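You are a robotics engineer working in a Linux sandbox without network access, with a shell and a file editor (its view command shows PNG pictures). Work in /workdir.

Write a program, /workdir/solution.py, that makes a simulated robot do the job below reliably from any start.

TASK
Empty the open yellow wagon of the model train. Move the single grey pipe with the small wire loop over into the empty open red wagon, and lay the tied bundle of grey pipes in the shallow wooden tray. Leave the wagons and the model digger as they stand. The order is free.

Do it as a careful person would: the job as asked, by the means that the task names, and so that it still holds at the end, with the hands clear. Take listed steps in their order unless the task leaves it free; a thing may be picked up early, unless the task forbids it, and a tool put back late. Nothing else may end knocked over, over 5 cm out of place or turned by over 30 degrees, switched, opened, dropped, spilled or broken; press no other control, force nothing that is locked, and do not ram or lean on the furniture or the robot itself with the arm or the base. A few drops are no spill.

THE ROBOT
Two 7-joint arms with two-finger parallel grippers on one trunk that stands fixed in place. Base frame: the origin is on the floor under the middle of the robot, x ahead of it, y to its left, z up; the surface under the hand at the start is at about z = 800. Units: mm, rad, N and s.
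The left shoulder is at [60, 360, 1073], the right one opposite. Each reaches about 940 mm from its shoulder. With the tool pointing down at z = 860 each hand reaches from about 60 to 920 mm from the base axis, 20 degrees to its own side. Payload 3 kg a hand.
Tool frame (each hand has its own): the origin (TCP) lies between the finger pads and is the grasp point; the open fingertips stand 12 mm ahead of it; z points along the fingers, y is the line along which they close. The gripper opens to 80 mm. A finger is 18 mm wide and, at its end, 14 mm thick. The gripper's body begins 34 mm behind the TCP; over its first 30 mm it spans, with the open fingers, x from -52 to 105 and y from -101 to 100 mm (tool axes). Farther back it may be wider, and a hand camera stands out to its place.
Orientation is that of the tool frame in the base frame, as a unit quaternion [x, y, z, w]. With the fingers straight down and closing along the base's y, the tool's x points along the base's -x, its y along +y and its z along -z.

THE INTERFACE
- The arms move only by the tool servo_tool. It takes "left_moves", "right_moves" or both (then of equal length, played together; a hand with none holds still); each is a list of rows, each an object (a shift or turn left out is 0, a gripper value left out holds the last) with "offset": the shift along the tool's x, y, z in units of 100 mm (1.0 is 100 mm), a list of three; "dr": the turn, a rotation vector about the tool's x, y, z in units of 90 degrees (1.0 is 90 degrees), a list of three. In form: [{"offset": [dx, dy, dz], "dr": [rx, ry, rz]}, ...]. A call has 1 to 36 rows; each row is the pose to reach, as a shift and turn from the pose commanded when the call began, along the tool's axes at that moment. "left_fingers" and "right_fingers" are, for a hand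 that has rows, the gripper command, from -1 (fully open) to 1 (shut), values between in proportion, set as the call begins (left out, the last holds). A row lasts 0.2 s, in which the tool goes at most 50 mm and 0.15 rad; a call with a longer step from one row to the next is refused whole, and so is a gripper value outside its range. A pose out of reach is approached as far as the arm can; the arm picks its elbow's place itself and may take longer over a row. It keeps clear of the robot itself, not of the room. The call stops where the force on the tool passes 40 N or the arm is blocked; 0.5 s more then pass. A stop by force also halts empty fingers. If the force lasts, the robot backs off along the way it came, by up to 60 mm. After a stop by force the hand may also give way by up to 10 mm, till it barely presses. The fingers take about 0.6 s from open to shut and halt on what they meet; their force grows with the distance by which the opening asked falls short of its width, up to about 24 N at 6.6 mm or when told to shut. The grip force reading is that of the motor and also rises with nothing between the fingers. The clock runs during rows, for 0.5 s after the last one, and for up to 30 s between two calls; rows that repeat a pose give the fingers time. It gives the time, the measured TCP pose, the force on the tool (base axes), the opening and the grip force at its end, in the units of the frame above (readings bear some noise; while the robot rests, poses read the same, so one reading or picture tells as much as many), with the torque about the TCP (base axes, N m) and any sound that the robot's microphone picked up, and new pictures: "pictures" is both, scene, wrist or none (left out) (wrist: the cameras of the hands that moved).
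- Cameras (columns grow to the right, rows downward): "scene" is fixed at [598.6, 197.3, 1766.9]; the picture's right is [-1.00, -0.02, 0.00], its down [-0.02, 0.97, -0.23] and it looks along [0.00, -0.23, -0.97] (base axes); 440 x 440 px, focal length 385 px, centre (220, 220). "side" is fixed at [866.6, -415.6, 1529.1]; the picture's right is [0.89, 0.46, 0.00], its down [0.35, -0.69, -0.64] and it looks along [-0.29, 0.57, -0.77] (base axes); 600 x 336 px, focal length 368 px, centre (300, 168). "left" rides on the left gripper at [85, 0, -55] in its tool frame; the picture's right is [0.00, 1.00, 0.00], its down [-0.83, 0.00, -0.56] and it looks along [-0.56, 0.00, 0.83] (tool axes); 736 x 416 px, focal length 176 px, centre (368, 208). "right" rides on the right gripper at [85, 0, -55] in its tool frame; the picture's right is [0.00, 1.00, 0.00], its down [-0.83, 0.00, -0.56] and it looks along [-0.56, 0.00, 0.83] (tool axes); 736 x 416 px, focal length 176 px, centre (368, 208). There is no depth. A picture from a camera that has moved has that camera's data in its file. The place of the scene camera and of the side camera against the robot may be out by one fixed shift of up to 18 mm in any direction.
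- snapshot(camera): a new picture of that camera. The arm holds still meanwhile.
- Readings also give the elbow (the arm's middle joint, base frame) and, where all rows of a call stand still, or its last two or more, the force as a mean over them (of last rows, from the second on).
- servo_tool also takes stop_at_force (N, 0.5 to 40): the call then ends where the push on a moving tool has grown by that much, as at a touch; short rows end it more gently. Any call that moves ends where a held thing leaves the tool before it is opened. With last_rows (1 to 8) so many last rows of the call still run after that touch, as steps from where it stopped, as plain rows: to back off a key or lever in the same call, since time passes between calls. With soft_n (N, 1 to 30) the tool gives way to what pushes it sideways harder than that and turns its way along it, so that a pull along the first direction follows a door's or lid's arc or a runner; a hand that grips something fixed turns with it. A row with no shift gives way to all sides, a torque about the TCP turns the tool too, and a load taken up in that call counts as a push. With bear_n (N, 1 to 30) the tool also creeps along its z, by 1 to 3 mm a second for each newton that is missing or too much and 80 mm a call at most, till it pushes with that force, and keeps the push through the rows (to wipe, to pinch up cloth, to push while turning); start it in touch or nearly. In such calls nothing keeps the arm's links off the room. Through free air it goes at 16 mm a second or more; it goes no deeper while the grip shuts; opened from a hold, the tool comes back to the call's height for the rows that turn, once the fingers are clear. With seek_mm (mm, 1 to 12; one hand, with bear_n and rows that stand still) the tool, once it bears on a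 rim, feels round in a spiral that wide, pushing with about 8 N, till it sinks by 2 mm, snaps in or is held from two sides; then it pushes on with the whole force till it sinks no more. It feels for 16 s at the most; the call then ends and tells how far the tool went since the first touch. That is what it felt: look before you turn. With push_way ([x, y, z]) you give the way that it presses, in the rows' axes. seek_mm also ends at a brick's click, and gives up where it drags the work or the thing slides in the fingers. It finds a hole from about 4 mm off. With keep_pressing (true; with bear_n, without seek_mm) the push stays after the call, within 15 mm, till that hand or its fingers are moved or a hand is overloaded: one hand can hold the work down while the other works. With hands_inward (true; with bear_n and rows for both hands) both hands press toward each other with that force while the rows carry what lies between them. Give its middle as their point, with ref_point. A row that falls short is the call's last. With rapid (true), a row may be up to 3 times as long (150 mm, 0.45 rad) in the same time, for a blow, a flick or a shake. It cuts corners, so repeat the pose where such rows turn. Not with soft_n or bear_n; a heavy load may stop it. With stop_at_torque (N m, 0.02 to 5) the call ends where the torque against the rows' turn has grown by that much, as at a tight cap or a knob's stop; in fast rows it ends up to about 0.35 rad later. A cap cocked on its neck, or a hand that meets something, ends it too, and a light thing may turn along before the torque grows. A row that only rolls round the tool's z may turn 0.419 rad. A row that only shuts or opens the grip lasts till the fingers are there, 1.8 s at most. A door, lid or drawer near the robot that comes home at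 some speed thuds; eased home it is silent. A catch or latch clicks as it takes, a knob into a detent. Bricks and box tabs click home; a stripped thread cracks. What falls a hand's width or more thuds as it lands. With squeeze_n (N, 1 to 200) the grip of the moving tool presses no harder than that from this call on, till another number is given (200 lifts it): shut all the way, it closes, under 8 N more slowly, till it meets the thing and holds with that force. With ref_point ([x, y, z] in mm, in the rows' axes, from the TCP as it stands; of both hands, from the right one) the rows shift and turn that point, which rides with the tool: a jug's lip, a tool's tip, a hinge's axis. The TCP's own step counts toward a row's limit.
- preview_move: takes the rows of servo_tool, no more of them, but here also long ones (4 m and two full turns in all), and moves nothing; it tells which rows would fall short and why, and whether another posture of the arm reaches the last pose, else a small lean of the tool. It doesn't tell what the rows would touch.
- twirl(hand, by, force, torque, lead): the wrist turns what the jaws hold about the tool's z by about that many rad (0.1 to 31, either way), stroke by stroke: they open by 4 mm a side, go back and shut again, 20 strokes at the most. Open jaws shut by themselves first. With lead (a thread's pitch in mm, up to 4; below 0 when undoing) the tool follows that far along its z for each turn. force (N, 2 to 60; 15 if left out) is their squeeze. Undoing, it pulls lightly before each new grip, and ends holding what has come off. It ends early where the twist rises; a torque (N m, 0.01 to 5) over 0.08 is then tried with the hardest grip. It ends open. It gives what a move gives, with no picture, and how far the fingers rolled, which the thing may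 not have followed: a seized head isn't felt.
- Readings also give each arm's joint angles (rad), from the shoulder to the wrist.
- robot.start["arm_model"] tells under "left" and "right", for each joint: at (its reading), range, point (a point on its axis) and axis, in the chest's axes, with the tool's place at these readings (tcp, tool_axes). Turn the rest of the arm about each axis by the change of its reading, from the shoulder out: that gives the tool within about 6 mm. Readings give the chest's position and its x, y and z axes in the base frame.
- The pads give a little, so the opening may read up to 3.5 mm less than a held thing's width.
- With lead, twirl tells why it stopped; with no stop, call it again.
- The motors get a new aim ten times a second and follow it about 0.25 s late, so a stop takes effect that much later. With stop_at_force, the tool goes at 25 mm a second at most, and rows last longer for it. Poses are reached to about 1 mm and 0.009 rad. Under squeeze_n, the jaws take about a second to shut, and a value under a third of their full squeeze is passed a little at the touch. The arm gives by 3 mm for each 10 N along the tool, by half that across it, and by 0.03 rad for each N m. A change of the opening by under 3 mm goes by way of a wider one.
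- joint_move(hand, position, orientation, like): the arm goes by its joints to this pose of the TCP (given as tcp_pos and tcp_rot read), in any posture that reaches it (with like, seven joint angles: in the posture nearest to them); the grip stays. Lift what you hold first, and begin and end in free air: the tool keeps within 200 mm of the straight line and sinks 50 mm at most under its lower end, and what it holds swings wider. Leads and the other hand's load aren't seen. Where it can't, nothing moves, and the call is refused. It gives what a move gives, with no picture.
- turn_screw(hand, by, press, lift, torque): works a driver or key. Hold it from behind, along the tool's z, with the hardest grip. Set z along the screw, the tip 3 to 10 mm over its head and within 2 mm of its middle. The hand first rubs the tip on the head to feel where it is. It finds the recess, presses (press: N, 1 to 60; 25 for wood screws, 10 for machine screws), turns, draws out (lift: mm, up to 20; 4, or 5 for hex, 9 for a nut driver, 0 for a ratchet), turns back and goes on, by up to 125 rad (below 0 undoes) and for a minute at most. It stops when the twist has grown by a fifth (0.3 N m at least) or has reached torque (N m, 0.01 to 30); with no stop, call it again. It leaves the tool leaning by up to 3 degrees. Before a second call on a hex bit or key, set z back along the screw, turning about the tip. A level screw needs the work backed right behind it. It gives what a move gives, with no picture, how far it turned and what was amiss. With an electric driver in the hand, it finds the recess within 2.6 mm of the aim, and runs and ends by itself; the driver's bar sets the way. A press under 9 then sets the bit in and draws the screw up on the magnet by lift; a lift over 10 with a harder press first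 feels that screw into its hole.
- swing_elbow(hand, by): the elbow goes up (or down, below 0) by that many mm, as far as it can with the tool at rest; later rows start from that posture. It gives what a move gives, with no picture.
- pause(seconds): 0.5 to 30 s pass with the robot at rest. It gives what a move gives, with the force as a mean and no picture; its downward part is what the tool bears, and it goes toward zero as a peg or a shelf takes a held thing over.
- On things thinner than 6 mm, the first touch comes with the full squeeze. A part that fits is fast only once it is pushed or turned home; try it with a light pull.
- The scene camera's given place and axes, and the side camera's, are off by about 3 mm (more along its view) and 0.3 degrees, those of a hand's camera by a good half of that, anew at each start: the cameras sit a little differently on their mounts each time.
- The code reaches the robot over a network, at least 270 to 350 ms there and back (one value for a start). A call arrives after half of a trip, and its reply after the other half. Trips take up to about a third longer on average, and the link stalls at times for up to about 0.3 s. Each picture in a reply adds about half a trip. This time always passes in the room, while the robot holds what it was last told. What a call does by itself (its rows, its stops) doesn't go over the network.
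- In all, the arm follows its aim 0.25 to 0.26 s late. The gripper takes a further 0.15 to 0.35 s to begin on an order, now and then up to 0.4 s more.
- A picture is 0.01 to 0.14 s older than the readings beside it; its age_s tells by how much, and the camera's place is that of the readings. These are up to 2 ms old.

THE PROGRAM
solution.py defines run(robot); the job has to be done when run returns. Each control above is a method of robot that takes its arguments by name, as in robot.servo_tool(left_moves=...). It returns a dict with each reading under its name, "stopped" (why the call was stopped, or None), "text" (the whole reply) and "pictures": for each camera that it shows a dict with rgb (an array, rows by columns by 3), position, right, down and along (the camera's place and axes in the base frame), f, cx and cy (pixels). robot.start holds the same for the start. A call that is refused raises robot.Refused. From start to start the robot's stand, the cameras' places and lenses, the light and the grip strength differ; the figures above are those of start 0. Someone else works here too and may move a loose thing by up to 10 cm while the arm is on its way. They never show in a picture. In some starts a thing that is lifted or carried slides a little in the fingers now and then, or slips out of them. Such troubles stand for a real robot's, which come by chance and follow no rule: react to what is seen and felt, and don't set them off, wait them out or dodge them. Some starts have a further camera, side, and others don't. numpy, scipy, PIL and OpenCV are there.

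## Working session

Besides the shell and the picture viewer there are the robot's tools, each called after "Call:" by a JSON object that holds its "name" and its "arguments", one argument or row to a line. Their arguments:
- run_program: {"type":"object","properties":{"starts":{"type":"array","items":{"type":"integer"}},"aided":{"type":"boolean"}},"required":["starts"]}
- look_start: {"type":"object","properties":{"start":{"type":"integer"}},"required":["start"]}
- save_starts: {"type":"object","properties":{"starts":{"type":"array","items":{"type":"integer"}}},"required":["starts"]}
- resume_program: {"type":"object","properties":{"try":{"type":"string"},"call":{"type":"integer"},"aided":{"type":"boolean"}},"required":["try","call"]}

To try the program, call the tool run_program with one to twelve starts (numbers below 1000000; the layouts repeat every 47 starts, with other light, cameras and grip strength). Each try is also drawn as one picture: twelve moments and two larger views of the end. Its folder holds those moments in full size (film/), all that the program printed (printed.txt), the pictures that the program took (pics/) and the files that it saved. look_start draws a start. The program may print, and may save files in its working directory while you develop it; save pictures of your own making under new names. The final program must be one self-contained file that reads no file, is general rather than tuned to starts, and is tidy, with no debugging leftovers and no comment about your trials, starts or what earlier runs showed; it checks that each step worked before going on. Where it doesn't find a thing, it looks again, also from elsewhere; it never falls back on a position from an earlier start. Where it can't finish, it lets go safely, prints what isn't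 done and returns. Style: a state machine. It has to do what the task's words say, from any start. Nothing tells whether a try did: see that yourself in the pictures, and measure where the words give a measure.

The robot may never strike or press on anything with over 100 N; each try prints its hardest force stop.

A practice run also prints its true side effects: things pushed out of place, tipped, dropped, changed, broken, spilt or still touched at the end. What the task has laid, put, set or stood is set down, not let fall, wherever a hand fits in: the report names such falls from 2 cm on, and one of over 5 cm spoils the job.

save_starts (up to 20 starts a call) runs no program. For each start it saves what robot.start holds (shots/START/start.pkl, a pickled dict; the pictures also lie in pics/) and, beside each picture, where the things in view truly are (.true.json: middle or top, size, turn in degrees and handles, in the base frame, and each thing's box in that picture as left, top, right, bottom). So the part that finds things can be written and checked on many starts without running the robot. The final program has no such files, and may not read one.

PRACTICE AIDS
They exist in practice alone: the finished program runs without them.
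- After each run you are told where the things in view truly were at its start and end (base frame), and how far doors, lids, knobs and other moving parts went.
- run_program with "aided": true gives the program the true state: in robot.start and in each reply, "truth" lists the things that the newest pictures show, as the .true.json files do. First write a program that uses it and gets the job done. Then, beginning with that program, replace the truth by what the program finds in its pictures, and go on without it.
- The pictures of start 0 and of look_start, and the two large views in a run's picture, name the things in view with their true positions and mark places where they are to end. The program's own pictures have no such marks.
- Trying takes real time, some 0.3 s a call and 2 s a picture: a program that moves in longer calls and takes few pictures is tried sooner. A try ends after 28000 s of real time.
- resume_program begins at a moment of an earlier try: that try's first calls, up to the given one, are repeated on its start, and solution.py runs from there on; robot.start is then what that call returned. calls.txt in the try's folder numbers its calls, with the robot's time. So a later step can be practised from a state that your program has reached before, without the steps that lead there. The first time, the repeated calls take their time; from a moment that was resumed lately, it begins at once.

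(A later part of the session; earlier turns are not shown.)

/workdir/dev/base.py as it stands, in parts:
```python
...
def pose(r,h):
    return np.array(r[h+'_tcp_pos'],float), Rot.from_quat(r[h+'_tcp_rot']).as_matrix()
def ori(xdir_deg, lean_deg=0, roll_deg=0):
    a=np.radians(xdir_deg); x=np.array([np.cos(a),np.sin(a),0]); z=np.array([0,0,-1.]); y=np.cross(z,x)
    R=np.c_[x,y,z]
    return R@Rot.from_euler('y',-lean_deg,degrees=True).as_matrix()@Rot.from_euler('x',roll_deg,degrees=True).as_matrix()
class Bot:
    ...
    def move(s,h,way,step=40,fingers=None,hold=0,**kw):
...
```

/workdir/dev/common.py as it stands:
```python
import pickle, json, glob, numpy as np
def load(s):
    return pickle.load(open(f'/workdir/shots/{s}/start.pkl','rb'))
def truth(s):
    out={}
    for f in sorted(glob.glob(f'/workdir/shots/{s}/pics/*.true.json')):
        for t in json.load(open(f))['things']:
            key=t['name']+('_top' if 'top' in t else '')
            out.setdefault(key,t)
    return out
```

```bash
cd /workdir/runs/003_start0; ls . pics film; head -30 printed.txt; cat calls.txt | cut -c1-200
```

```text
.:
calls.txt
film
film.png
pics
printed.txt
solution.py

film:
00_0s.png
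01_6s.png
02_6s.png
03_11s.png
04_17s.png
05_24s.png
06_24s.png
07_30s.png
08_36s.png
09_38s.png
10_38s.png
11_38s.png

pics:
000_left.json
000_left.png
000_right.json
000_right.png
000_scene.json
000_scene.png
000_side.json
000_side.png
002_left.json
002_left.png
003_left.json
003_left.png
005_left.json
005_left.png
006_left.json
006_left.png
008_left.json
008_left.png
009_left.json
009_left.png
010_left.json
010_left.png
012_left.json
012_left.png
013_right.json
013_right.png
017_right.json
017_right.png
019_right.json
019_right.png
021_left.json
021_left.png
021_scene.json
021_scene.png
left t 1.1 pos [600.0, 330.2, 1101.7] want [ 600  330 1100] F [-0.8, -1.8, -0.2] T [-0.01, 0.03, -0.02] open 80.2 0.1 stop None q [-0.016, -0.04, 0.07, 2.037, 0.003, 1.147, 0.052]
left t 3.5 pos [700.4, 241.5, 1017.4] want [ 700  240 1020] F [-0.1, -0.8, -0.1] T [-0.02, 0.02, 0.0] open 80.2 0.0 stop None q [0.079, 0.607, 0.12, 1.292, -0.002, 1.588, 0.188]
time: 3.5
left_tcp_pos: [700.4, 241.5, 1017.4]
left_tcp_rot: [0.001, 0.985, -0.002, -0.174]
left_ft_force: [-0.1, -0.8, -0.1]
left_ft_torque: [-0.02, 0.02, 0.0]
left_opening: 80.2
left_finger_force: 0.0
left_joint angles: [0.079, 0.607, 0.12, 1.292, -0.002, 1.588, 0.188]
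left_elbow: [306.2, 330.3, 1287.5]
right_tcp_pos: [523.4, -161.6, 1002.2]
right_tcp_rot: [0.0, 1.0, 0.0, 0.0]
right_ft_force: [0.6, 0.7, -0.1]
right_ft_torque: [0.01, -0.05, 0.01]
right_opening: 80.0
right_finger_force: 0.0
right_joint angles: [0.328, -0.044, 0.075, 2.311, 0.003, 0.874, 0.401]
right_elbow: [121.4, -329.1, 1392.7]
left joints allow a turn about the tool's z of: [4.189, -1.92]
chest position: [-0.1, -0.1, 1072.9]
chest axes: [[1.0, 0.0, 0.0], [0.0, 1.0, 0.0], [0.0, 0.0, 1.0]]
dict_keys(['stopped', 'text', 'time', 'left_tcp_pos', 'left_tcp_rot', 'left_ft_force', 'left_ft_torque', 'left_opening', 'left_finger_force', 'left_joint angles', 'left_elbow', 'right_tcp_pos', 'right_tcp_rot', 'right_ft_force', 'right_ft_torque', 'right_opening', 'right_finger_force', 'right_joint angles', 'right_elbow', "left joints allow a turn about the tool's z of", 'chest position', 'chest axes', 'truth', 'pictures'])
left t 5.6 pos [698.6, 239.9, 949.5] want [700 240 950] F [0.1, -0.3, -0.6] T [-0.01, 0.01, 0.01] open 80.2 0.0 stop None q [0.086, 0.653, 0.113, 1.391, -0.01, 1.443, 0.192]
left t 9.7 pos [720.9, 239.8, 1022.0] want [ 720  240 1020] F [0.1, 0.5, -0.9] T [-0.01, -0.01, -0.01] open 80.2 0.1 stop None q [-0.108, 0.438, 0.34, 1.62, -0.155, 1.108, -1.295]
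left t 11.0 pos [736.0, 240.2, 950.5] want [735 240 950] F [-0.2, 1.0, 0.2] T [0.02, -0.04, 0.0] open 80.2 0.1 stop None q [-0.086, 0.565, 0.314, 1.609, -0.202, 1.002, -1.279]
left t 12.7 pos [741.9, 328.8, 928.8] want [745 330 930] F [1.0, 0.1, -0.4] T [-0.02, 0.02, 0.0] open 80.2 0.1 stop None q [-0.349, 0.599, 0.403, 1.66, 0.049, 0.923, -1.614]
left t 15.2 pos [732.2, 120.4, 980.0] want [730 120 980] F [0.0, 0.4, -0.3] T [-0.06, 0.04, -0.01] open 80.2 0.0 stop None q [-0.073, 0.602, 0.454, 1.545, 0.0, 0.965, -1.264]
left t 16.8 pos [731.1, 78.7, 910.8] want [730  80 910] F [-0.1, 0.1, 0.5] T [0.01, -0.03, -0.02] open 80.2 0.0 stop None q [0.009, 0.73, 0.429, 1.525, -0.042, 0.848, -1.213]
left t 19.7 pos [601.0, 301.2, 959.7] want [600 300 960] F [-1.3, 0.1, 0.6] T [0.04, 0.02, -0.03] open 80.2 0.1 stop None q [-0.262, 0.14, 0.374, 2.215, -0.07, 0.791, -1.419]
1 1.1 s servo_tool
2 3.5 s servo_tool
3 5.6 s servo_tool
4 9.7 s servo_tool
5 11.0 s servo_tool
6 12.7 s servo_tool
7 15.2 s servo_tool
8 16.8 s servo_tool
9 19.7 s servo_tool
10 21.7 s servo_tool
11 23.9 s servo_tool
12 25.9 s servo_tool
13 30.0 s servo_tool
14 36.0 s servo_tool
15 37.8 s servo_tool
```

```bash
cd /workdir; cat > dev/mont.py <<'E'
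import sys
from PIL import Image, ImageDraw
out=sys.argv[1]; cols=int(sys.argv[2]); sc=float(sys.argv[3]); fs=sys.argv[4:]
ims=[Image.open(f).convert('RGB') for f in fs]
ims=[i.resize((int(i.width*sc),int(i.height*sc)),Image.LANCZOS) for i in ims]
w=max(i.width for i in ims); h=max(i.height for i in ims)
M=Image.new('RGB',(w*cols,h*((len(ims)+cols-1)//cols)))
for k,i in enumerate(ims):
    ImageDraw.Draw(i).text((3,3),'/'.join(fs[k].split('/')[-3:]),fill=(0,255,255))
    M.paste(i,(w*(k%cols),h*(k//cols)))
M.save(out)
E
P=runs/003_start0/pics; python3 dev/mont.py dev/m0.png 2 1.25 $P/002_left.png $P/003_left.png $P/005_left.png $P/006_left.png $P/008_left.png $P/009_left.png;  python3 dev/mont.py dev/m1.png 2 1.25 $P/010_left.png $P/012_left.png $P/013_right.png $P/017_right.png $P/019_right.png $P/021_left.png
```

```text
(no output)
```

View /workdir/dev/m0.png

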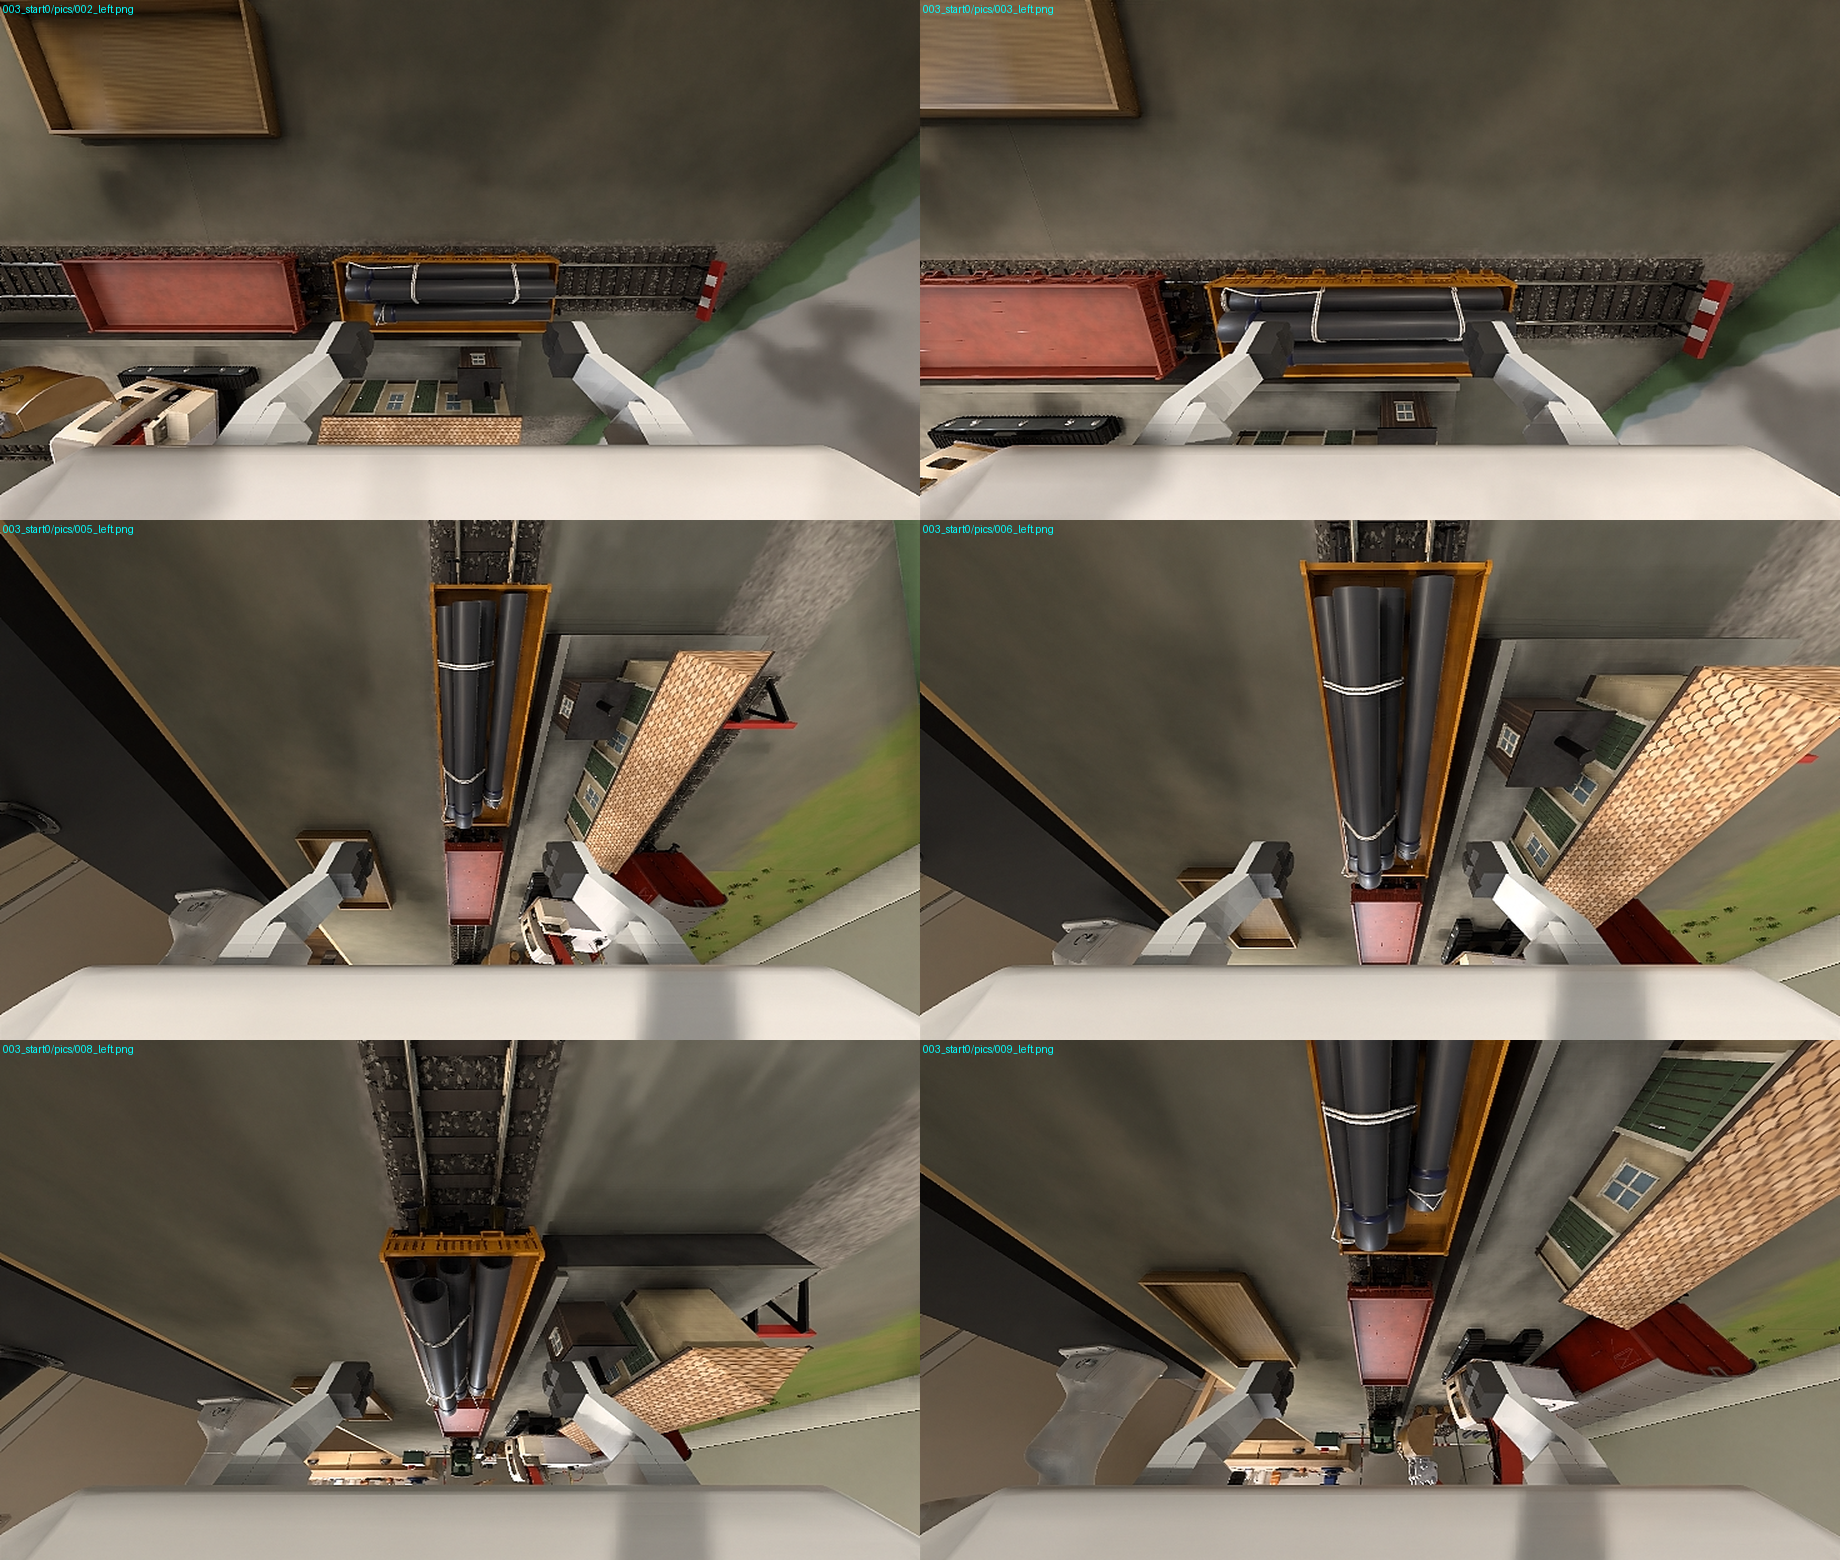

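View /workdir/dev/m1.png

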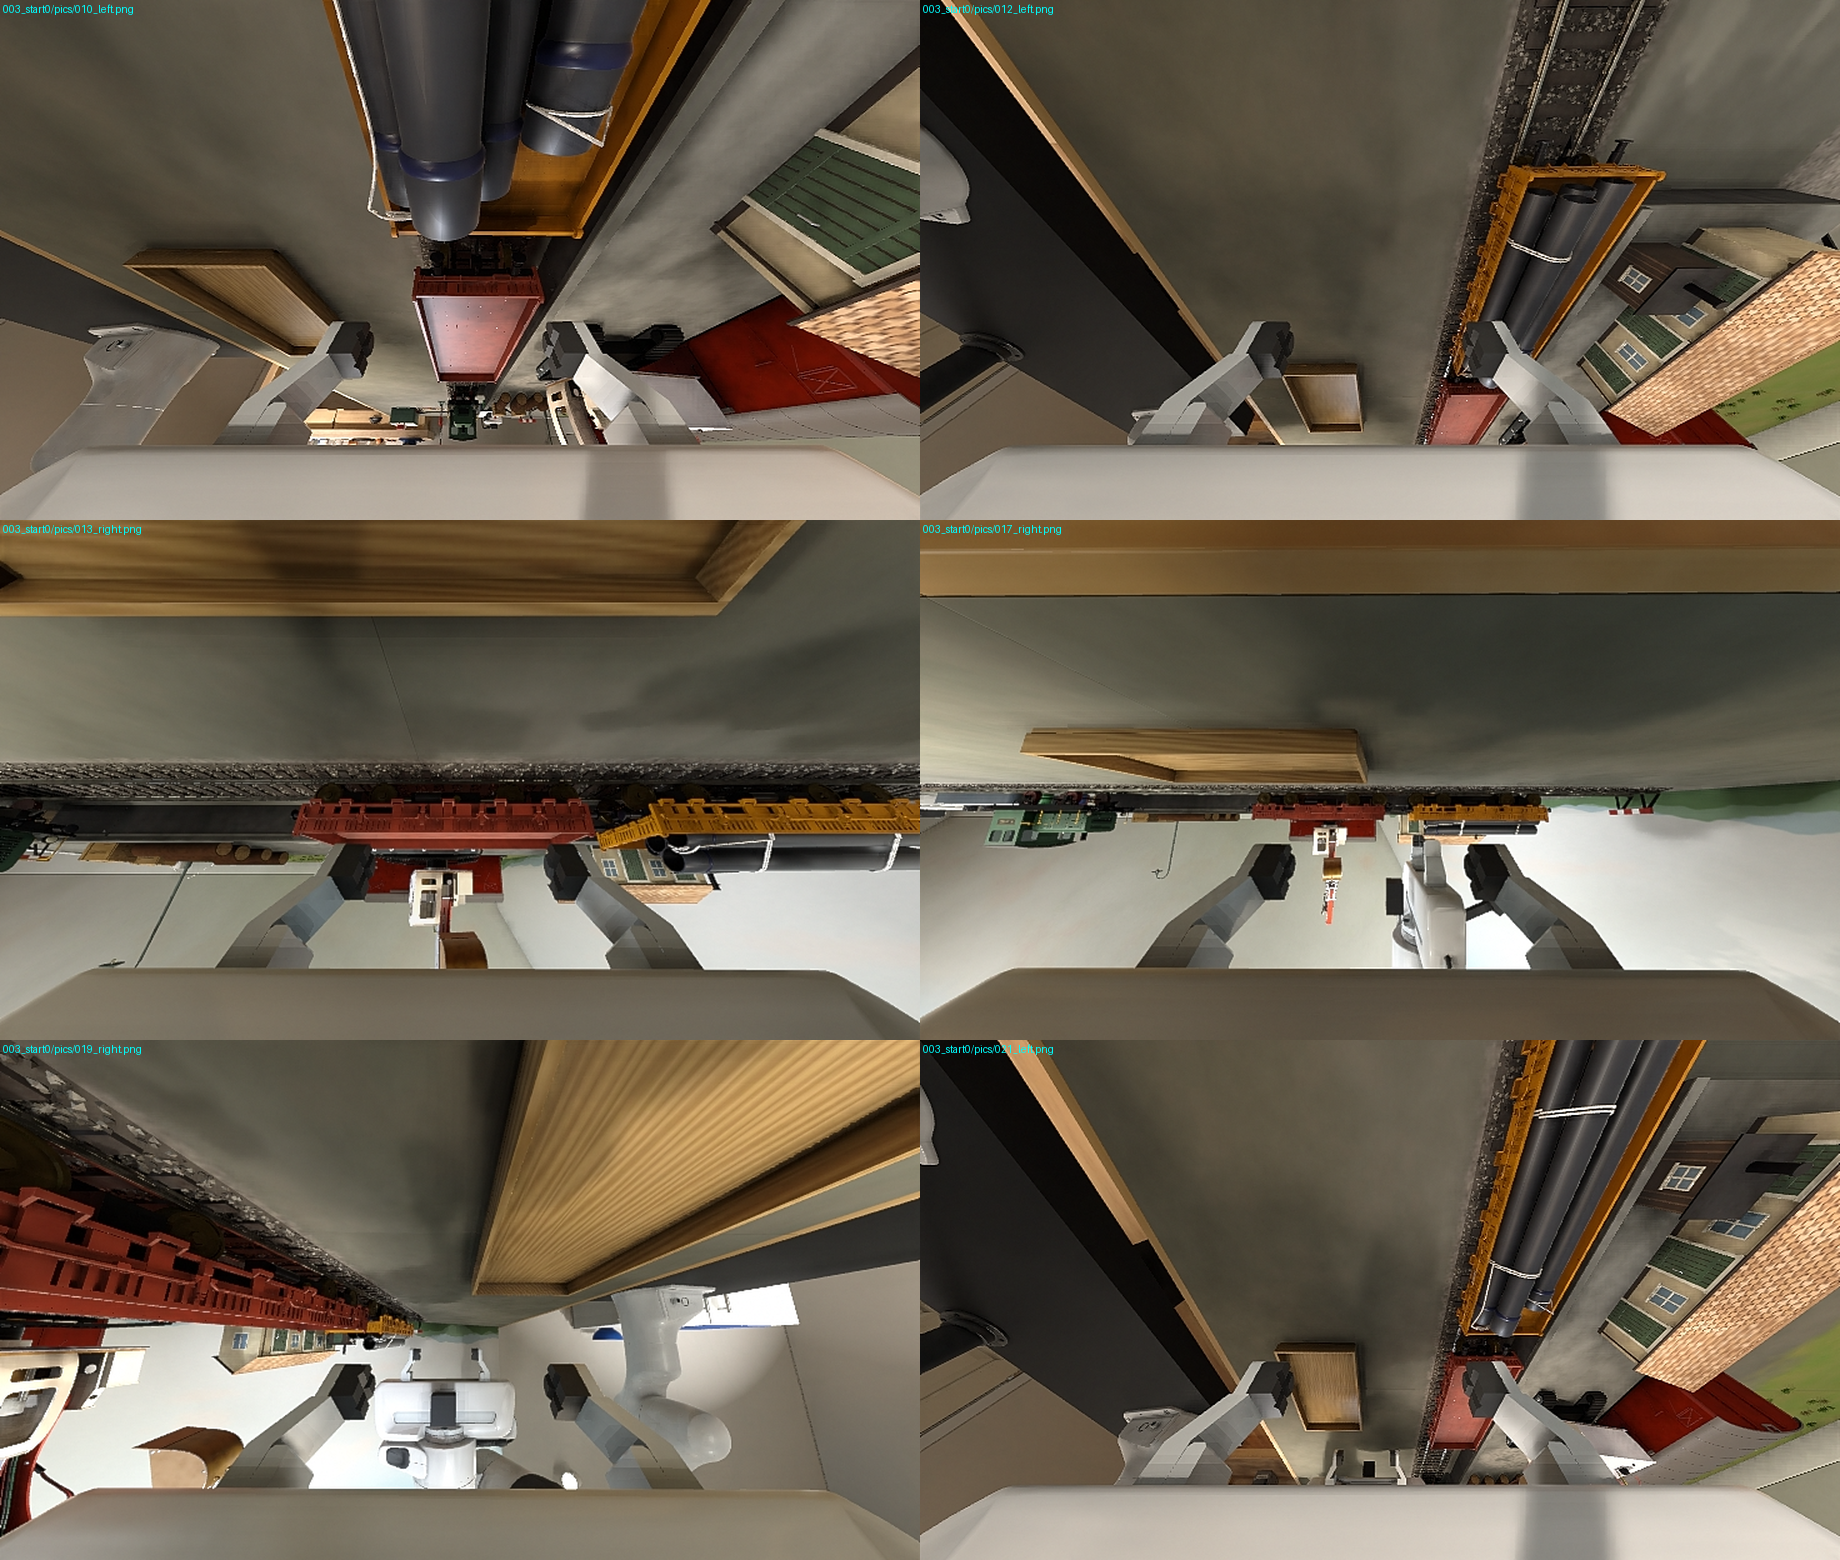

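```bash
cd /workdir; cat >> dev/common.py <<'E'
from PIL import Image
import cv2
def pic(path):
    p=json.load(open(path+'.json'))
    for k in ('position','right','down','along'): p[k]=np.array(p[k],float)
    p['rgb']=np.array(Image.open(path+'.png').convert('RGB'))
    return p
def proj(p,X):
    d=np.asarray(X,float)-p['position']; z=d@p['along']
    return np.stack([p['cx']+p['f']*(d@p['right'])/z, p['cy']+p['f']*(d@p['down'])/z],-1), z
def plane(p,o,a,b,na,nb,res,off=-0.5):
    i,j=np.meshgrid(np.arange(int(na/res))*res,np.arange(int(nb/res))*res)
    X=np.array(o,float)+i[...,None]*np.array(a,float)+j[...,None]*np.array(b,float)
    uv,z=proj(p,X); uv=uv+off; uv[z<1]=-10
    return cv2.remap(p['rgb'],uv[...,0].astype('f4'),uv[...,1].astype('f4'),cv2.INTER_CUBIC)
def grid(im,o,a,b,res,step=20):
    im=im.copy(); ia=int(np.argmax(np.abs(a))); ib=int(np.argmax(np.abs(b)))
    for ax,(idx,d) in enumerate(((ia,a[ia]),(ib,b[ib]))):
        n=im.shape[1-ax]
        lo,hi=sorted((o[idx],o[idx]+d*n*res))
        for v in np.arange(np.ceil(lo/step)*step,hi,step):
            k=int(round((v-o[idx])/d/res))
            ov=im.copy()
            if ax==0: cv2.line(ov,(k,0),(k,im.shape[0]),(0,255,255),1)
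            else: cv2.line(ov,(0,k),(im.shape[1],k),(0,255,255),1)
            im=cv2.addWeighted(im,.7,ov,.3,0)
            cv2.putText(im,str(int(v)),(k+1,10) if ax==0 else (0,k-1),0,.35,(255,255,0),1)
    return im
E
python3 - <<'E'
import sys; sys.path.insert(0,'dev')
from common import *
P='runs/003_start0/pics/'
a=grid(plane(pic(P+'017_right'),(570,200,1100),(0,-1,0),(0,0,-1),220,230,.35),(570,200,1100),(0,-1,0),(0,0,-1),.35)
b=grid(plane(pic(P+'017_right'),(781,60,1100),(0,-1,0),(0,0,-1),220,230,.35),(781,60,1100),(0,-1,0),(0,0,-1),.35)
c=grid(plane(pic(P+'019_right'),(480,65,1100),(1,0,0),(0,0,-1),220,230,.35),(480,65,1100),(1,0,0),(0,0,-1),.35)
d=grid(plane(pic(P+'009_left'),(700,-60,1100),(1,0,0),(0,0,-1),220,230,.35),(700,-60,1100),(1,0,0),(0,0,-1),.35)
e=grid(plane(pic(P+'008_left'),(690,345,910),(1,0,0),(0,0,-1),110,115,.175),(690,345,910),(1,0,0),(0,0,-1),.175,10)
f=grid(plane(pic(P+'013_right'),(700,110,910),(0,-1,0),(0,0,-1),110,115,.175),(700,110,910),(0,-1,0),(0,0,-1),.175,10)
Image.fromarray(np.vstack([np.hstack([a,b,c]),np.hstack([d,e,f])])).save('dev/z.png')
E
```

```text
(no output)
```

View /workdir/dev/z.png

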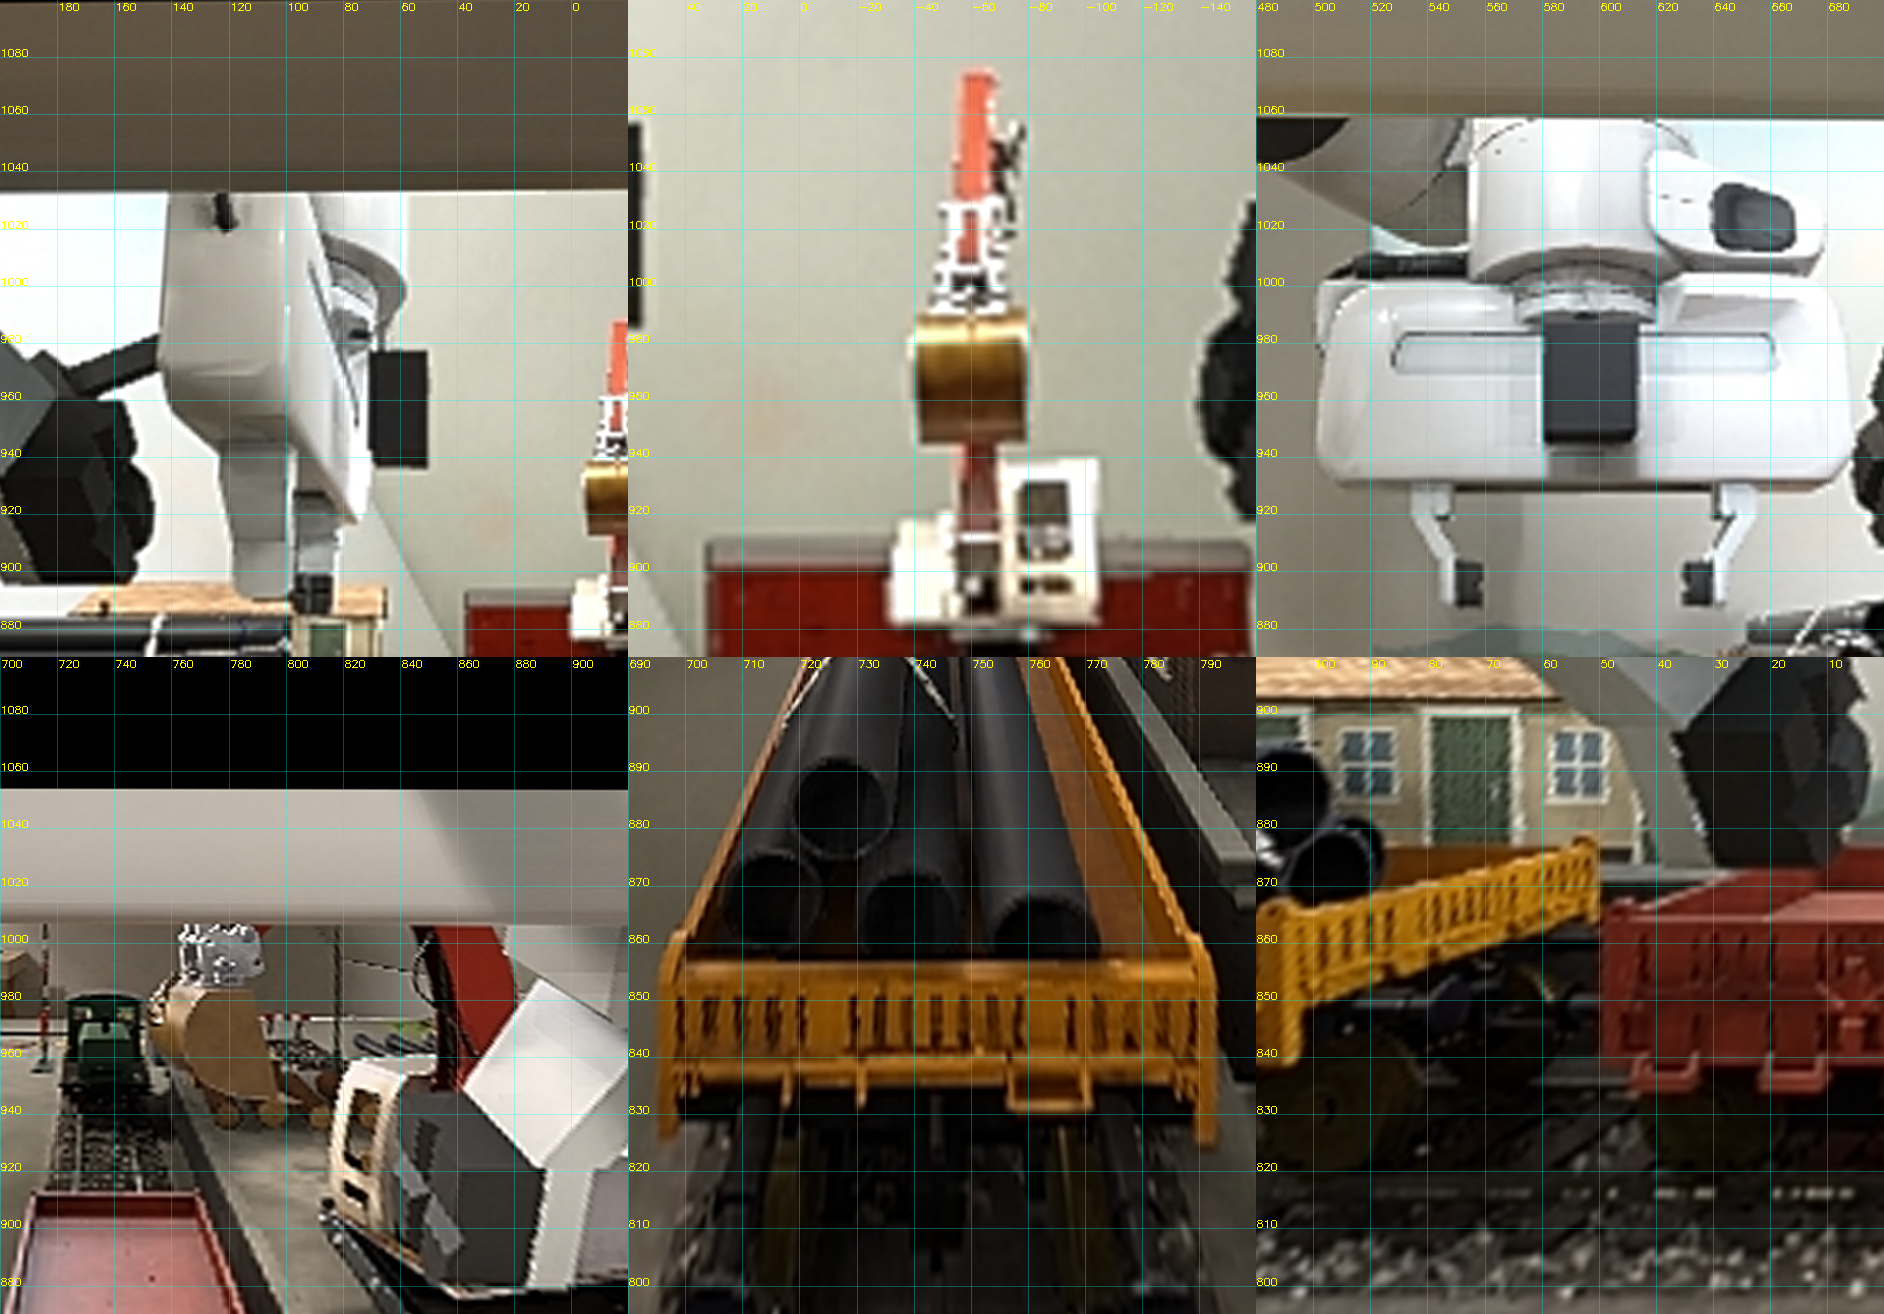

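```bash
cd /workdir; cat >> dev/base.py <<'E'
    def settle(s,h,p,R,**kw):
        return s.move(h,[(p,R)],hold=1,**kw)
def grip(mm): return float(np.clip(1-mm/40,-1,1))
E
cat dev/base.py > solution.py; cat >> solution.py <<'E'
K={}
def upd(r):
    for t in r.get('truth') or []:
        if 'size' in t and 'centre' in t:
            n=t['name']
            if n in K and np.linalg.norm(np.array(K[n]['centre'])-t['centre'])>1.5 or n not in K: print('   TRUTH',n,t['centre'],t['yaw'],t['tilt'],t['foot_top_z'])
            K[n]=t
C=lambda n: np.array(K[n]['centre'])
PIPE='pipe with the small wire loop'; BUN='tied bundle of pipes'
def run(robot):
    b=Bot(robot); upd(robot.start); LOG=[]
    def mv(way,h='left',**kw):
        r=b.move(h,way,**kw)
        if r.get('pictures'):
            upd(r); LOG.append(r); pickle.dump(LOG,open('log.pkl','wb'))
        return r
    mv([((400,-480,1100),ori(180))],h='right')
    mv([((480,150,1120),ori(180,-15))],pictures='both')
    c=C(BUN); R=ori(90)
    mv([((c[0],c[1],1010),R)],pictures='wrist')
    c=C(BUN)
    mv([((c[0],c[1],925),R)],pictures='wrist',fingers=grip(36))
    c=C(BUN)
    mv([((c[0],c[1],905),R)],hold=1)
    mv([((c[0],c[1],887),R)],stop_at_force=3,hold=1,pictures='wrist')
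    mv([((c[0],c[1],887),R)],fingers=1,hold=4)
    mv([((c[0],c[1],925),R)],step=12,pictures='wrist')
    t=C('pipe tray')
    mv([((t[0]+100,c[1],925),R),((t[0],t[1]+100,900),R)],step=25,pictures='wrist')
    t=C('pipe tray')
    mv([((t[0],t[1],870),R)],step=25,pictures='wrist')
    mv([((t[0],t[1],830),R)],stop_at_force=3,pictures='wrist')
    p,_=pose(b.last,'left')
    mv([(p,R)],fingers=grip(40),hold=3)
    mv([(p+[0,0,90],R)],pictures='wrist')
    c=C(PIPE); R=ori(90,12)
    mv([((t[0],c[1],980),R),((c[0],c[1]-20,980),ori(90))],pictures='wrist')
    c=C(PIPE); y=c[1]+70; x=c[0]-.5
    mv([((x,y,905),R)],pictures='wrist',fingers=grip(30),hold=1)
    c=C(PIPE); y=c[1]+70; x=c[0]-.5
    mv([((x,y,878),R)],stop_at_force=3,hold=1,pictures='wrist')
    mv([((x-12,y,878),R)],stop_at_force=3,hold=1,pictures='wrist')
    mv([((x-10,y,868),R)],stop_at_force=3,hold=1,pictures='wrist')
    p,_=pose(b.last,'left')
    mv([(p,R)],fingers=1,hold=4,pictures='wrist')
    mv([(p+[0,0,30],R)],step=10,pictures='wrist')
    w=C('red wagon')
    mv([((w[0]-8,w[1]+200,900),R)],step=25,pictures='wrist')
    w=C('red wagon')
    mv([((w[0]-8,w[1]+80,890),R)],step=20,pictures='both')
    mv([((w[0]-8,w[1]+80,860),R)],stop_at_force=3,pictures='wrist')
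    p,_=pose(b.last,'left')
    mv([(p,R)],fingers=grip(30),hold=3)
    mv([(p+[0,5,25],R),(p+[0,70,90],R)],step=20,pictures='wrist')
    mv([((500,200,1050),ori(90))],pictures='both')
E
```

```text
(no output)
```

Call:
{"name": "run_program", "arguments": {
  "starts": [0],
  "aided": true
}}

```text
start 0: the program ran to its end; ended at 60 s after 26 calls; force stops 0; side effects: none; picture: runs/004_start0/film.png
truly, at the start (base frame, mm): pipe with the small wire loop middle [763.0, 245.0, 871.0], turned -90.0 degrees; red wagon bed top [744.0, -76.0, 852.0], turned -90.0 degrees; tied bundle of pipes middle [727.0, 233.0, 872.0], turned -90.0 degrees; pipe tray top [500.0, -100.0, 803.0], turned -90.0 degrees; pipe tray middle [500.0, -100.0, 810.0], turned -90.0 degrees; lifting hook middle [758.0, -57.0, 983.0], turned to -0.0 degrees (shut 0.0, open 70.0); bucket link middle [770.0, -60.0, 1012.0], turned to 0.0 degrees (shut 0.0, open 80.0); brown digger bucket middle [781.0, -63.0, 969.0], turned -117.0 degrees; digger coupler middle [777.0, -61.0, 996.0], turned to -0.0 degrees (shut 0.0, open 22.0); bucket rocker middle [782.0, -63.0, 1019.0], turned to -0.0 degrees (shut 0.0, open 80.0); red wagon coupling loop middle [744.0, -222.0, 833.0], turned to -0.0 degrees (shut 0.0, open 50.0); red wagon middle [744.0, -75.0, 840.0], turned -90.0 degrees; red wagon second wheelset middle [744.0, -138.0, 823.0], turned to 0.0 degrees (shut 0.0, open 360.0); red wagon first wheelset middle [744.0, -191.0, 823.0], turned to 0.0 degrees (shut 0.0, open 360.0); servo push rod middle [800.0, -82.0, 1043.0], turned to 0.0 degrees (shut 0.0, open 80.0); yellow wagon fourth wheelset middle [744.0, 341.0, 823.0], turned to -0.0 degrees (shut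 0.0, open 360.0)
truly, at the end (base frame, mm): pipe with the small wire loop middle [735.0, -67.0, 871.0], turned -90.0 degrees; red wagon bed top [744.0, -77.0, 852.0], turned -90.0 degrees; tied bundle of pipes middle [509.0, -99.0, 824.0], turned -91.0 degrees; pipe tray top [500.0, -100.0, 803.0], turned -90.0 degrees; yellow wagon middle [744.0, 228.0, 840.0], turned -90.0 degrees; yellow wagon third wheelset middle [744.0, 289.0, 823.0], turned to 0.1 degrees (shut 0.0, open 360.0); yellow wagon first wheelset middle [744.0, 112.0, 823.0], turned to 0.1 degrees (shut 0.0, open 360.0); red wagon fourth wheelset middle [744.0, 37.0, 823.0], turned to 2.3 degrees (shut 0.0, open 360.0); bucket link middle [770.0, -60.0, 1012.0], turned to 0.0 degrees (shut 0.0, open 80.0); digger coupler middle [777.0, -61.0, 996.0], turned to -0.0 degrees (shut 0.0, open 22.0); brown digger bucket middle [781.0, -63.0, 969.0], turned -117.0 degrees; bucket rocker middle [782.0, -63.0, 1019.0], turned to -0.0 degrees (shut 0.0, open 80.0); pipe tray middle [500.0, -100.0, 810.0], turned -90.0 degrees; model yard hut middle [841.0, 264.0, 875.0], turned -90.0 degrees; servo push rod middle [800.0, -82.0, 1043.0], turned to 0.0 degrees (shut 0.0, open 80.0); digger stick middle [821.0, -73.0, 1053.0], turned to -0.0 degrees (shut 0.0, open 28.0)
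truly, parts that move: lifting hook turns from 0 (shut) to 70 (open) degrees: -0 at the start, -0 to -0 on the way, -0 at the end; bucket link turns from 0 (shut) to 80 (open) degrees: 0 at the start, 0 to 0 on the way, 0 at the end; digger coupler turns from 0 (shut) to 22 (open) degrees: -0 at the start, -0 to -0 on the way, -0 at the end; bucket rocker turns from 0 (shut) to 80 (open) degrees: -0 at the start, -0 to -0 on the way, -0 at the end; red wagon coupling loop turns from 0 (shut) to 50 (open) degrees: -0 at the start, -0 to -0 on the way, -0 at the end; red wagon second wheelset turns from 0 (shut) to 360 (open) degrees: 0 at the start, 0 to 2.3 on the way, 2.3 at the end; red wagon first wheelset turns from 0 (shut) to 360 (open) degrees: 0 at the start, 0 to 0 on the way, 0 at the end; servo push rod turns from 0 (shut) to 80 (open) degrees: 0 at the start, 0 to 0 on the way, 0 at the end
71, 0.712, 0.237, 1.567, 0.075, 0.873, -1.609]
left t 40.6 pos [750.8, 315.9, 877.7] want [750.5 315.  878. ] F [0.5, 0.0, 0.3] T [-0.02, 0.03, 0.0] open 29.6 0.1 stop None q [-0.18, 0.679, 0.241, 1.62, 0.082, 0.86, -1.613]
   TRUTH pipe with the small wire loop [759.0, 245.0, 871.0] -88.0 0 [851.0, 891.0]
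left t 42.2 pos [752.2, 315.7, 869.4] want [752.5 315.  868. ] F [-0.7, 0.3, -0.6] T [-0.01, 0.02, 0.0] open 29.6 0.0 stop None q [-0.173, 0.696, 0.236, 1.614, 0.072, 0.85, -1.606]
left t 44.1 pos [752.6, 315.7, 870.0] want [752.2 315.7 869.4] F [-0.4, 0.1, 0.2] T [0.04, -0.01, 0.01] open 19.8 23.8 stop None q [-0.178, 0.695, 0.241, 1.618, 0.079, 0.843, -1.614]
   TRUTH pipe with the small wire loop [752.0, 244.0, 871.0] -90.0 0 [851.0, 891.0]
left t 45.7 pos [750.9, 315.5, 899.7] want [752.2 315.7 899.4] F [-0.4, 0.0, 0.3] T [0.01, 0.02, -0.01] open 19.8 23.5 stop None q [-0.185, 0.642, 0.248, 1.623, 0.082, 0.888, -1.607]
   TRUTH pipe with the small wire loop [750.0, 243.0, 901.0] -90.0 0 [881.0, 920.0]
left t 48.3 pos [736.7, 125.9, 899.0] want [736. 125. 900.] F [0.4, 0.7, -0.6] T [0.02, 0.04, 0.0] open 19.8 24.1 stop None q [0.066, 0.691, 0.281, 1.564, 0.024, 0.843, -1.311]
   TRUTH pipe with the small wire loop [736.0, 54.0, 900.0] -91.0 1 [880.0, 920.0]
left t 50.6 pos [735.4, 2.7, 889.7] want [736.   5. 890.] F [0.0, 0.2, 0.0] T [0.02, 0.04, -0.01] open 19.8 23.7 stop None q [0.255, 0.853, 0.278, 1.312, -0.028, 0.904, -1.129]
   TRUTH pipe with the small wire loop [734.0, -69.0, 890.0] -91.0 1 [870.0, 911.0]
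left t 52.9 pos [735.1, 5.1, 870.0] want [736.   5. 860.] F [-0.2, 0.3, -0.3] T [0.02, 0.01, 0.01] open 19.8 24.0 stop stopped in row 1 (left hand): the force on the tool changed by as much as was asked; the commanded pose now lies on the row's line, as far along as the tool got q [0.25, 0.883, 0.279, 1.316, -0.023, 0.876, -1.133]
   TRUTH pipe with the small wire loop [735.0, -67.0, 871.0] -90.0 0 [851.0, 891.0]
left t 54.7 pos [735.1, 5.2, 869.7] want [735.1   5.1 870. ] F [-0.3, 0.0, -0.7] T [-0.01, 0.0, 0.02] open 29.7 0.0 stop None q [0.253, 0.885, 0.276, 1.309, -0.03, 0.885, -1.136]
left t 57.0 pos [735.3, 74.5, 959.4] want [735.1  75.1 960. ] F [-0.7, 0.2, -0.4] T [0.01, 0.0, -0.01] open 29.7 0.0 stop None q [0.131, 0.661, 0.298, 1.456, 0.012, 0.967, -1.211]
left t 59.5 pos [501.8, 202.2, 1050.4] want [ 500  200 1050] F [-0.9, -0.9, 1.0] T [-0.01, 0.02, 0.0] open 29.7 0.0 stop None q [0.037, -0.223, 0.295, 2.367, 0.086, 0.984, -1.295]
```

```bash
cd /workdir; sed 's/ q \[.*//' runs/004_start0/printed.txt | cut -c1-220; ls runs/004_start0 runs/004_start0/pics | tr '\n' ' '
```

```text
   TRUTH pipe with the small wire loop [763.0, 245.0, 871.0] -90.0 0 [851.0, 891.0]
   TRUTH tied bundle of pipes [727.0, 233.0, 872.0] -90.0 0 [851.0, 892.0]
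   TRUTH pipe tray [500.0, -100.0, 810.0] -90.0 0 [800.0, 820.0]
   TRUTH brown digger bucket [781.0, -63.0, 969.0] -117.0 160 [939.0, 999.0]
   TRUTH red wagon [744.0, -75.0, 840.0] -90.0 0 [816.0, 863.0]
right t 2.5 pos [400.0, -480.7, 1100.1] want [ 400 -480 1100] F [0.4, 0.6, 0.3] T [0.01, -0.01, -0.01] open 80.0 0.1 stop None
left t 4.6 pos [479.7, 151.0, 1120.2] want [ 480  150 1120] F [-0.5, 0.6, 0.0] T [-0.01, -0.01, -0.01] open 80.2 0.1 stop None
   TRUTH yellow wagon [744.0, 228.0, 840.0] -90.0 0 [816.0, 863.0]
left t 8.4 pos [727.0, 233.2, 1008.3] want [ 727.  233. 1010.] F [0.2, 1.3, -0.9] T [-0.03, 0.0, -0.03] open 80.2 0.1 stop None
   TRUTH model yard hut [841.0, 264.0, 875.0] -90.0 0 [844.0, 907.0]
   TRUTH model goods shed [905.0, 199.0, 884.0] -90.0 0 [844.0, 925.0]
left t 10.5 pos [727.8, 232.7, 926.1] want [727. 233. 925.] F [-0.7, 0.2, 0.1] T [0.0, -0.01, -0.02] open 36.3 0.0 stop None
left t 11.9 pos [726.7, 232.5, 904.5] want [727. 233. 905.] F [0.1, -0.3, -1.1] T [0.0, -0.01, -0.01] open 36.3 0.0 stop None
left t 13.6 pos [726.6, 232.9, 887.5] want [727. 233. 887.] F [-0.2, -0.4, -0.1] T [0.01, 0.0, 0.02] open 36.3 0.1 stop None
left t 15.6 pos [726.6, 233.0, 886.7] want [727. 233. 887.] F [-0.2, -0.3, -0.8] T [0.01, 0.02, -0.02] open 19.9 24.4 stop None
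left t 17.3 pos [727.3, 232.8, 924.6] want [727. 233. 925.] F [0.1, 0.2, -0.5] T [0.0, 0.0, -0.01] open 19.9 23.6 stop None
   TRUTH tied bundle of pipes [727.0, 233.0, 910.0] -90.0 1 [888.0, 932.0]
left t 21.7 pos [499.0, 0.7, 901.3] want [500.   0. 900.] F [0.2, -1.0, -0.6] T [-0.01, 0.04, 0.03] open 19.9 23.6 stop None
   TRUTH tied bundle of pipes [499.0, 1.0, 887.0] -91.0 0 [866.0, 907.0]
left t 23.7 pos [500.3, -102.0, 868.4] want [ 500. -100.  870.] F [0.1, 0.5, -1.0] T [0.01, 0.0, 0.01] open 19.9 24.0 stop None
   TRUTH tied bundle of pipes [500.0, -101.0, 854.0] -90.0 1 [832.0, 875.0]
left t 26.1 pos [499.8, -99.8, 839.5] want [ 500. -100.  830.] F [-0.1, 0.5, -0.9] T [-0.02, 0.01, 0.01] open 19.9 24.1 stop stopped in row 1 (left hand): the force on the tool changed by as much as was asked; the comman
   TRUTH tied bundle of pipes [500.0, -99.0, 825.0] -90.0 0 [804.0, 845.0]
left t 27.9 pos [499.8, -99.8, 839.5] want [499.8 -99.8 839.5] F [-0.1, -1.1, 0.8] T [-0.03, 0.01, 0.02] open 39.9 0.0 stop None
left t 29.4 pos [501.8, -98.0, 930.0] want [499.8 -99.8 929.5] F [0.1, 0.3, -0.1] T [-0.03, 0.04, -0.03] open 39.9 0.0 stop None
   TRUTH tied bundle of pipes [509.0, -99.0, 824.0] -91.0 0 [804.0, 845.0]
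left t 34.3 pos [761.4, 222.5, 980.5] want [763. 225. 980.] F [0.0, -0.1, 0.0] T [-0.02, -0.01, 0.0] open 39.9 0.0 stop None
left t 36.0 pos [762.7, 315.0, 902.9] want [762.5 315.  905. ] F [-0.1, 0.5, 0.2] T [-0.03, 0.01, 0.03] open 29.6 0.0 stop None
left t 38.9 pos [762.9, 315.1, 877.2] want [762.5 315.  878. ] F [-0.3, -0.3, 0.0] T [-0.01, -0.01, 0.03] open 29.6 0.0 stop None
left t 40.6 pos [750.8, 315.9, 877.7] want [750.5 315.  878. ] F [0.5, 0.0, 0.3] T [-0.02, 0.03, 0.0] open 29.6 0.1 stop None
   TRUTH pipe with the small wire loop [759.0, 245.0, 871.0] -88.0 0 [851.0, 891.0]
left t 42.2 pos [752.2, 315.7, 869.4] want [752.5 315.  868. ] F [-0.7, 0.3, -0.6] T [-0.01, 0.02, 0.0] open 29.6 0.0 stop None
left t 44.1 pos [752.6, 315.7, 870.0] want [752.2 315.7 869.4] F [-0.4, 0.1, 0.2] T [0.04, -0.01, 0.01] open 19.8 23.8 stop None
   TRUTH pipe with the small wire loop [752.0, 244.0, 871.0] -90.0 0 [851.0, 891.0]
left t 45.7 pos [750.9, 315.5, 899.7] want [752.2 315.7 899.4] F [-0.4, 0.0, 0.3] T [0.01, 0.02, -0.01] open 19.8 23.5 stop None
   TRUTH pipe with the small wire loop [750.0, 243.0, 901.0] -90.0 0 [881.0, 920.0]
left t 48.3 pos [736.7, 125.9, 899.0] want [736. 125. 900.] F [0.4, 0.7, -0.6] T [0.02, 0.04, 0.0] open 19.8 24.1 stop None
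   TRUTH pipe with the small wire loop [736.0, 54.0, 900.0] -91.0 1 [880.0, 920.0]
left t 50.6 pos [735.4, 2.7, 889.7] want [736.   5. 890.] F [0.0, 0.2, 0.0] T [0.02, 0.04, -0.01] open 19.8 23.7 stop None
   TRUTH pipe with the small wire loop [734.0, -69.0, 890.0] -91.0 1 [870.0, 911.0]
left t 52.9 pos [735.1, 5.1, 870.0] want [736.   5. 860.] F [-0.2, 0.3, -0.3] T [0.02, 0.01, 0.01] open 19.8 24.0 stop stopped in row 1 (left hand): the force on the tool changed by as much as was asked; the commanded po
   TRUTH pipe with the small wire loop [735.0, -67.0, 871.0] -90.0 0 [851.0, 891.0]
left t 54.7 pos [735.1, 5.2, 869.7] want [735.1   5.1 870. ] F [-0.3, 0.0, -0.7] T [-0.01, 0.0, 0.02] open 29.7 0.0 stop None
left t 57.0 pos [735.3, 74.5, 959.4] want [735.1  75.1 960. ] F [-0.7, 0.2, -0.4] T [0.01, 0.0, -0.01] open 29.7 0.0 stop None
left t 59.5 pos [501.8, 202.2, 1050.4] want [ 500  200 1050] F [-0.9, -0.9, 1.0] T [-0.01, 0.02, 0.0] open 29.7 0.0 stop None
runs/004_start0: calls.txt film film.png log.pkl pics printed.txt solution.py  runs/004_start0/pics: 000_left.json 000_left.png 000_right.json 000_right.png 000_scene.json 000_scene.png 000_side.json 000_side.png 002_left.json 002_left.png 002_scene.json 002_scene.png 003_left.json 003_left.png 004_left.json 004_left.png 007_left.json 007_left.png 010_left.json 010_left.png 011_left.json 011_left.png 013_left.json 013_left.png 014_left.json 014_left.png 017_left.json 017_left.png 018_left.json 018_left.png 020_left.json 020_left.png 021_left.json 021_left.png 022_left.json 022_left.png 024_left.json 024_left.png 025_left.json 025_left.png 026_left.json 026_left.png 028_left.json 028_left.png 029_left.json 029_left.png 029_scene.json 029_scene.png 030_left.json 030_left.png 032_left.json 032_left.png 034_left.json 034_left.png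 034_scene.json 034_scene.png 
```

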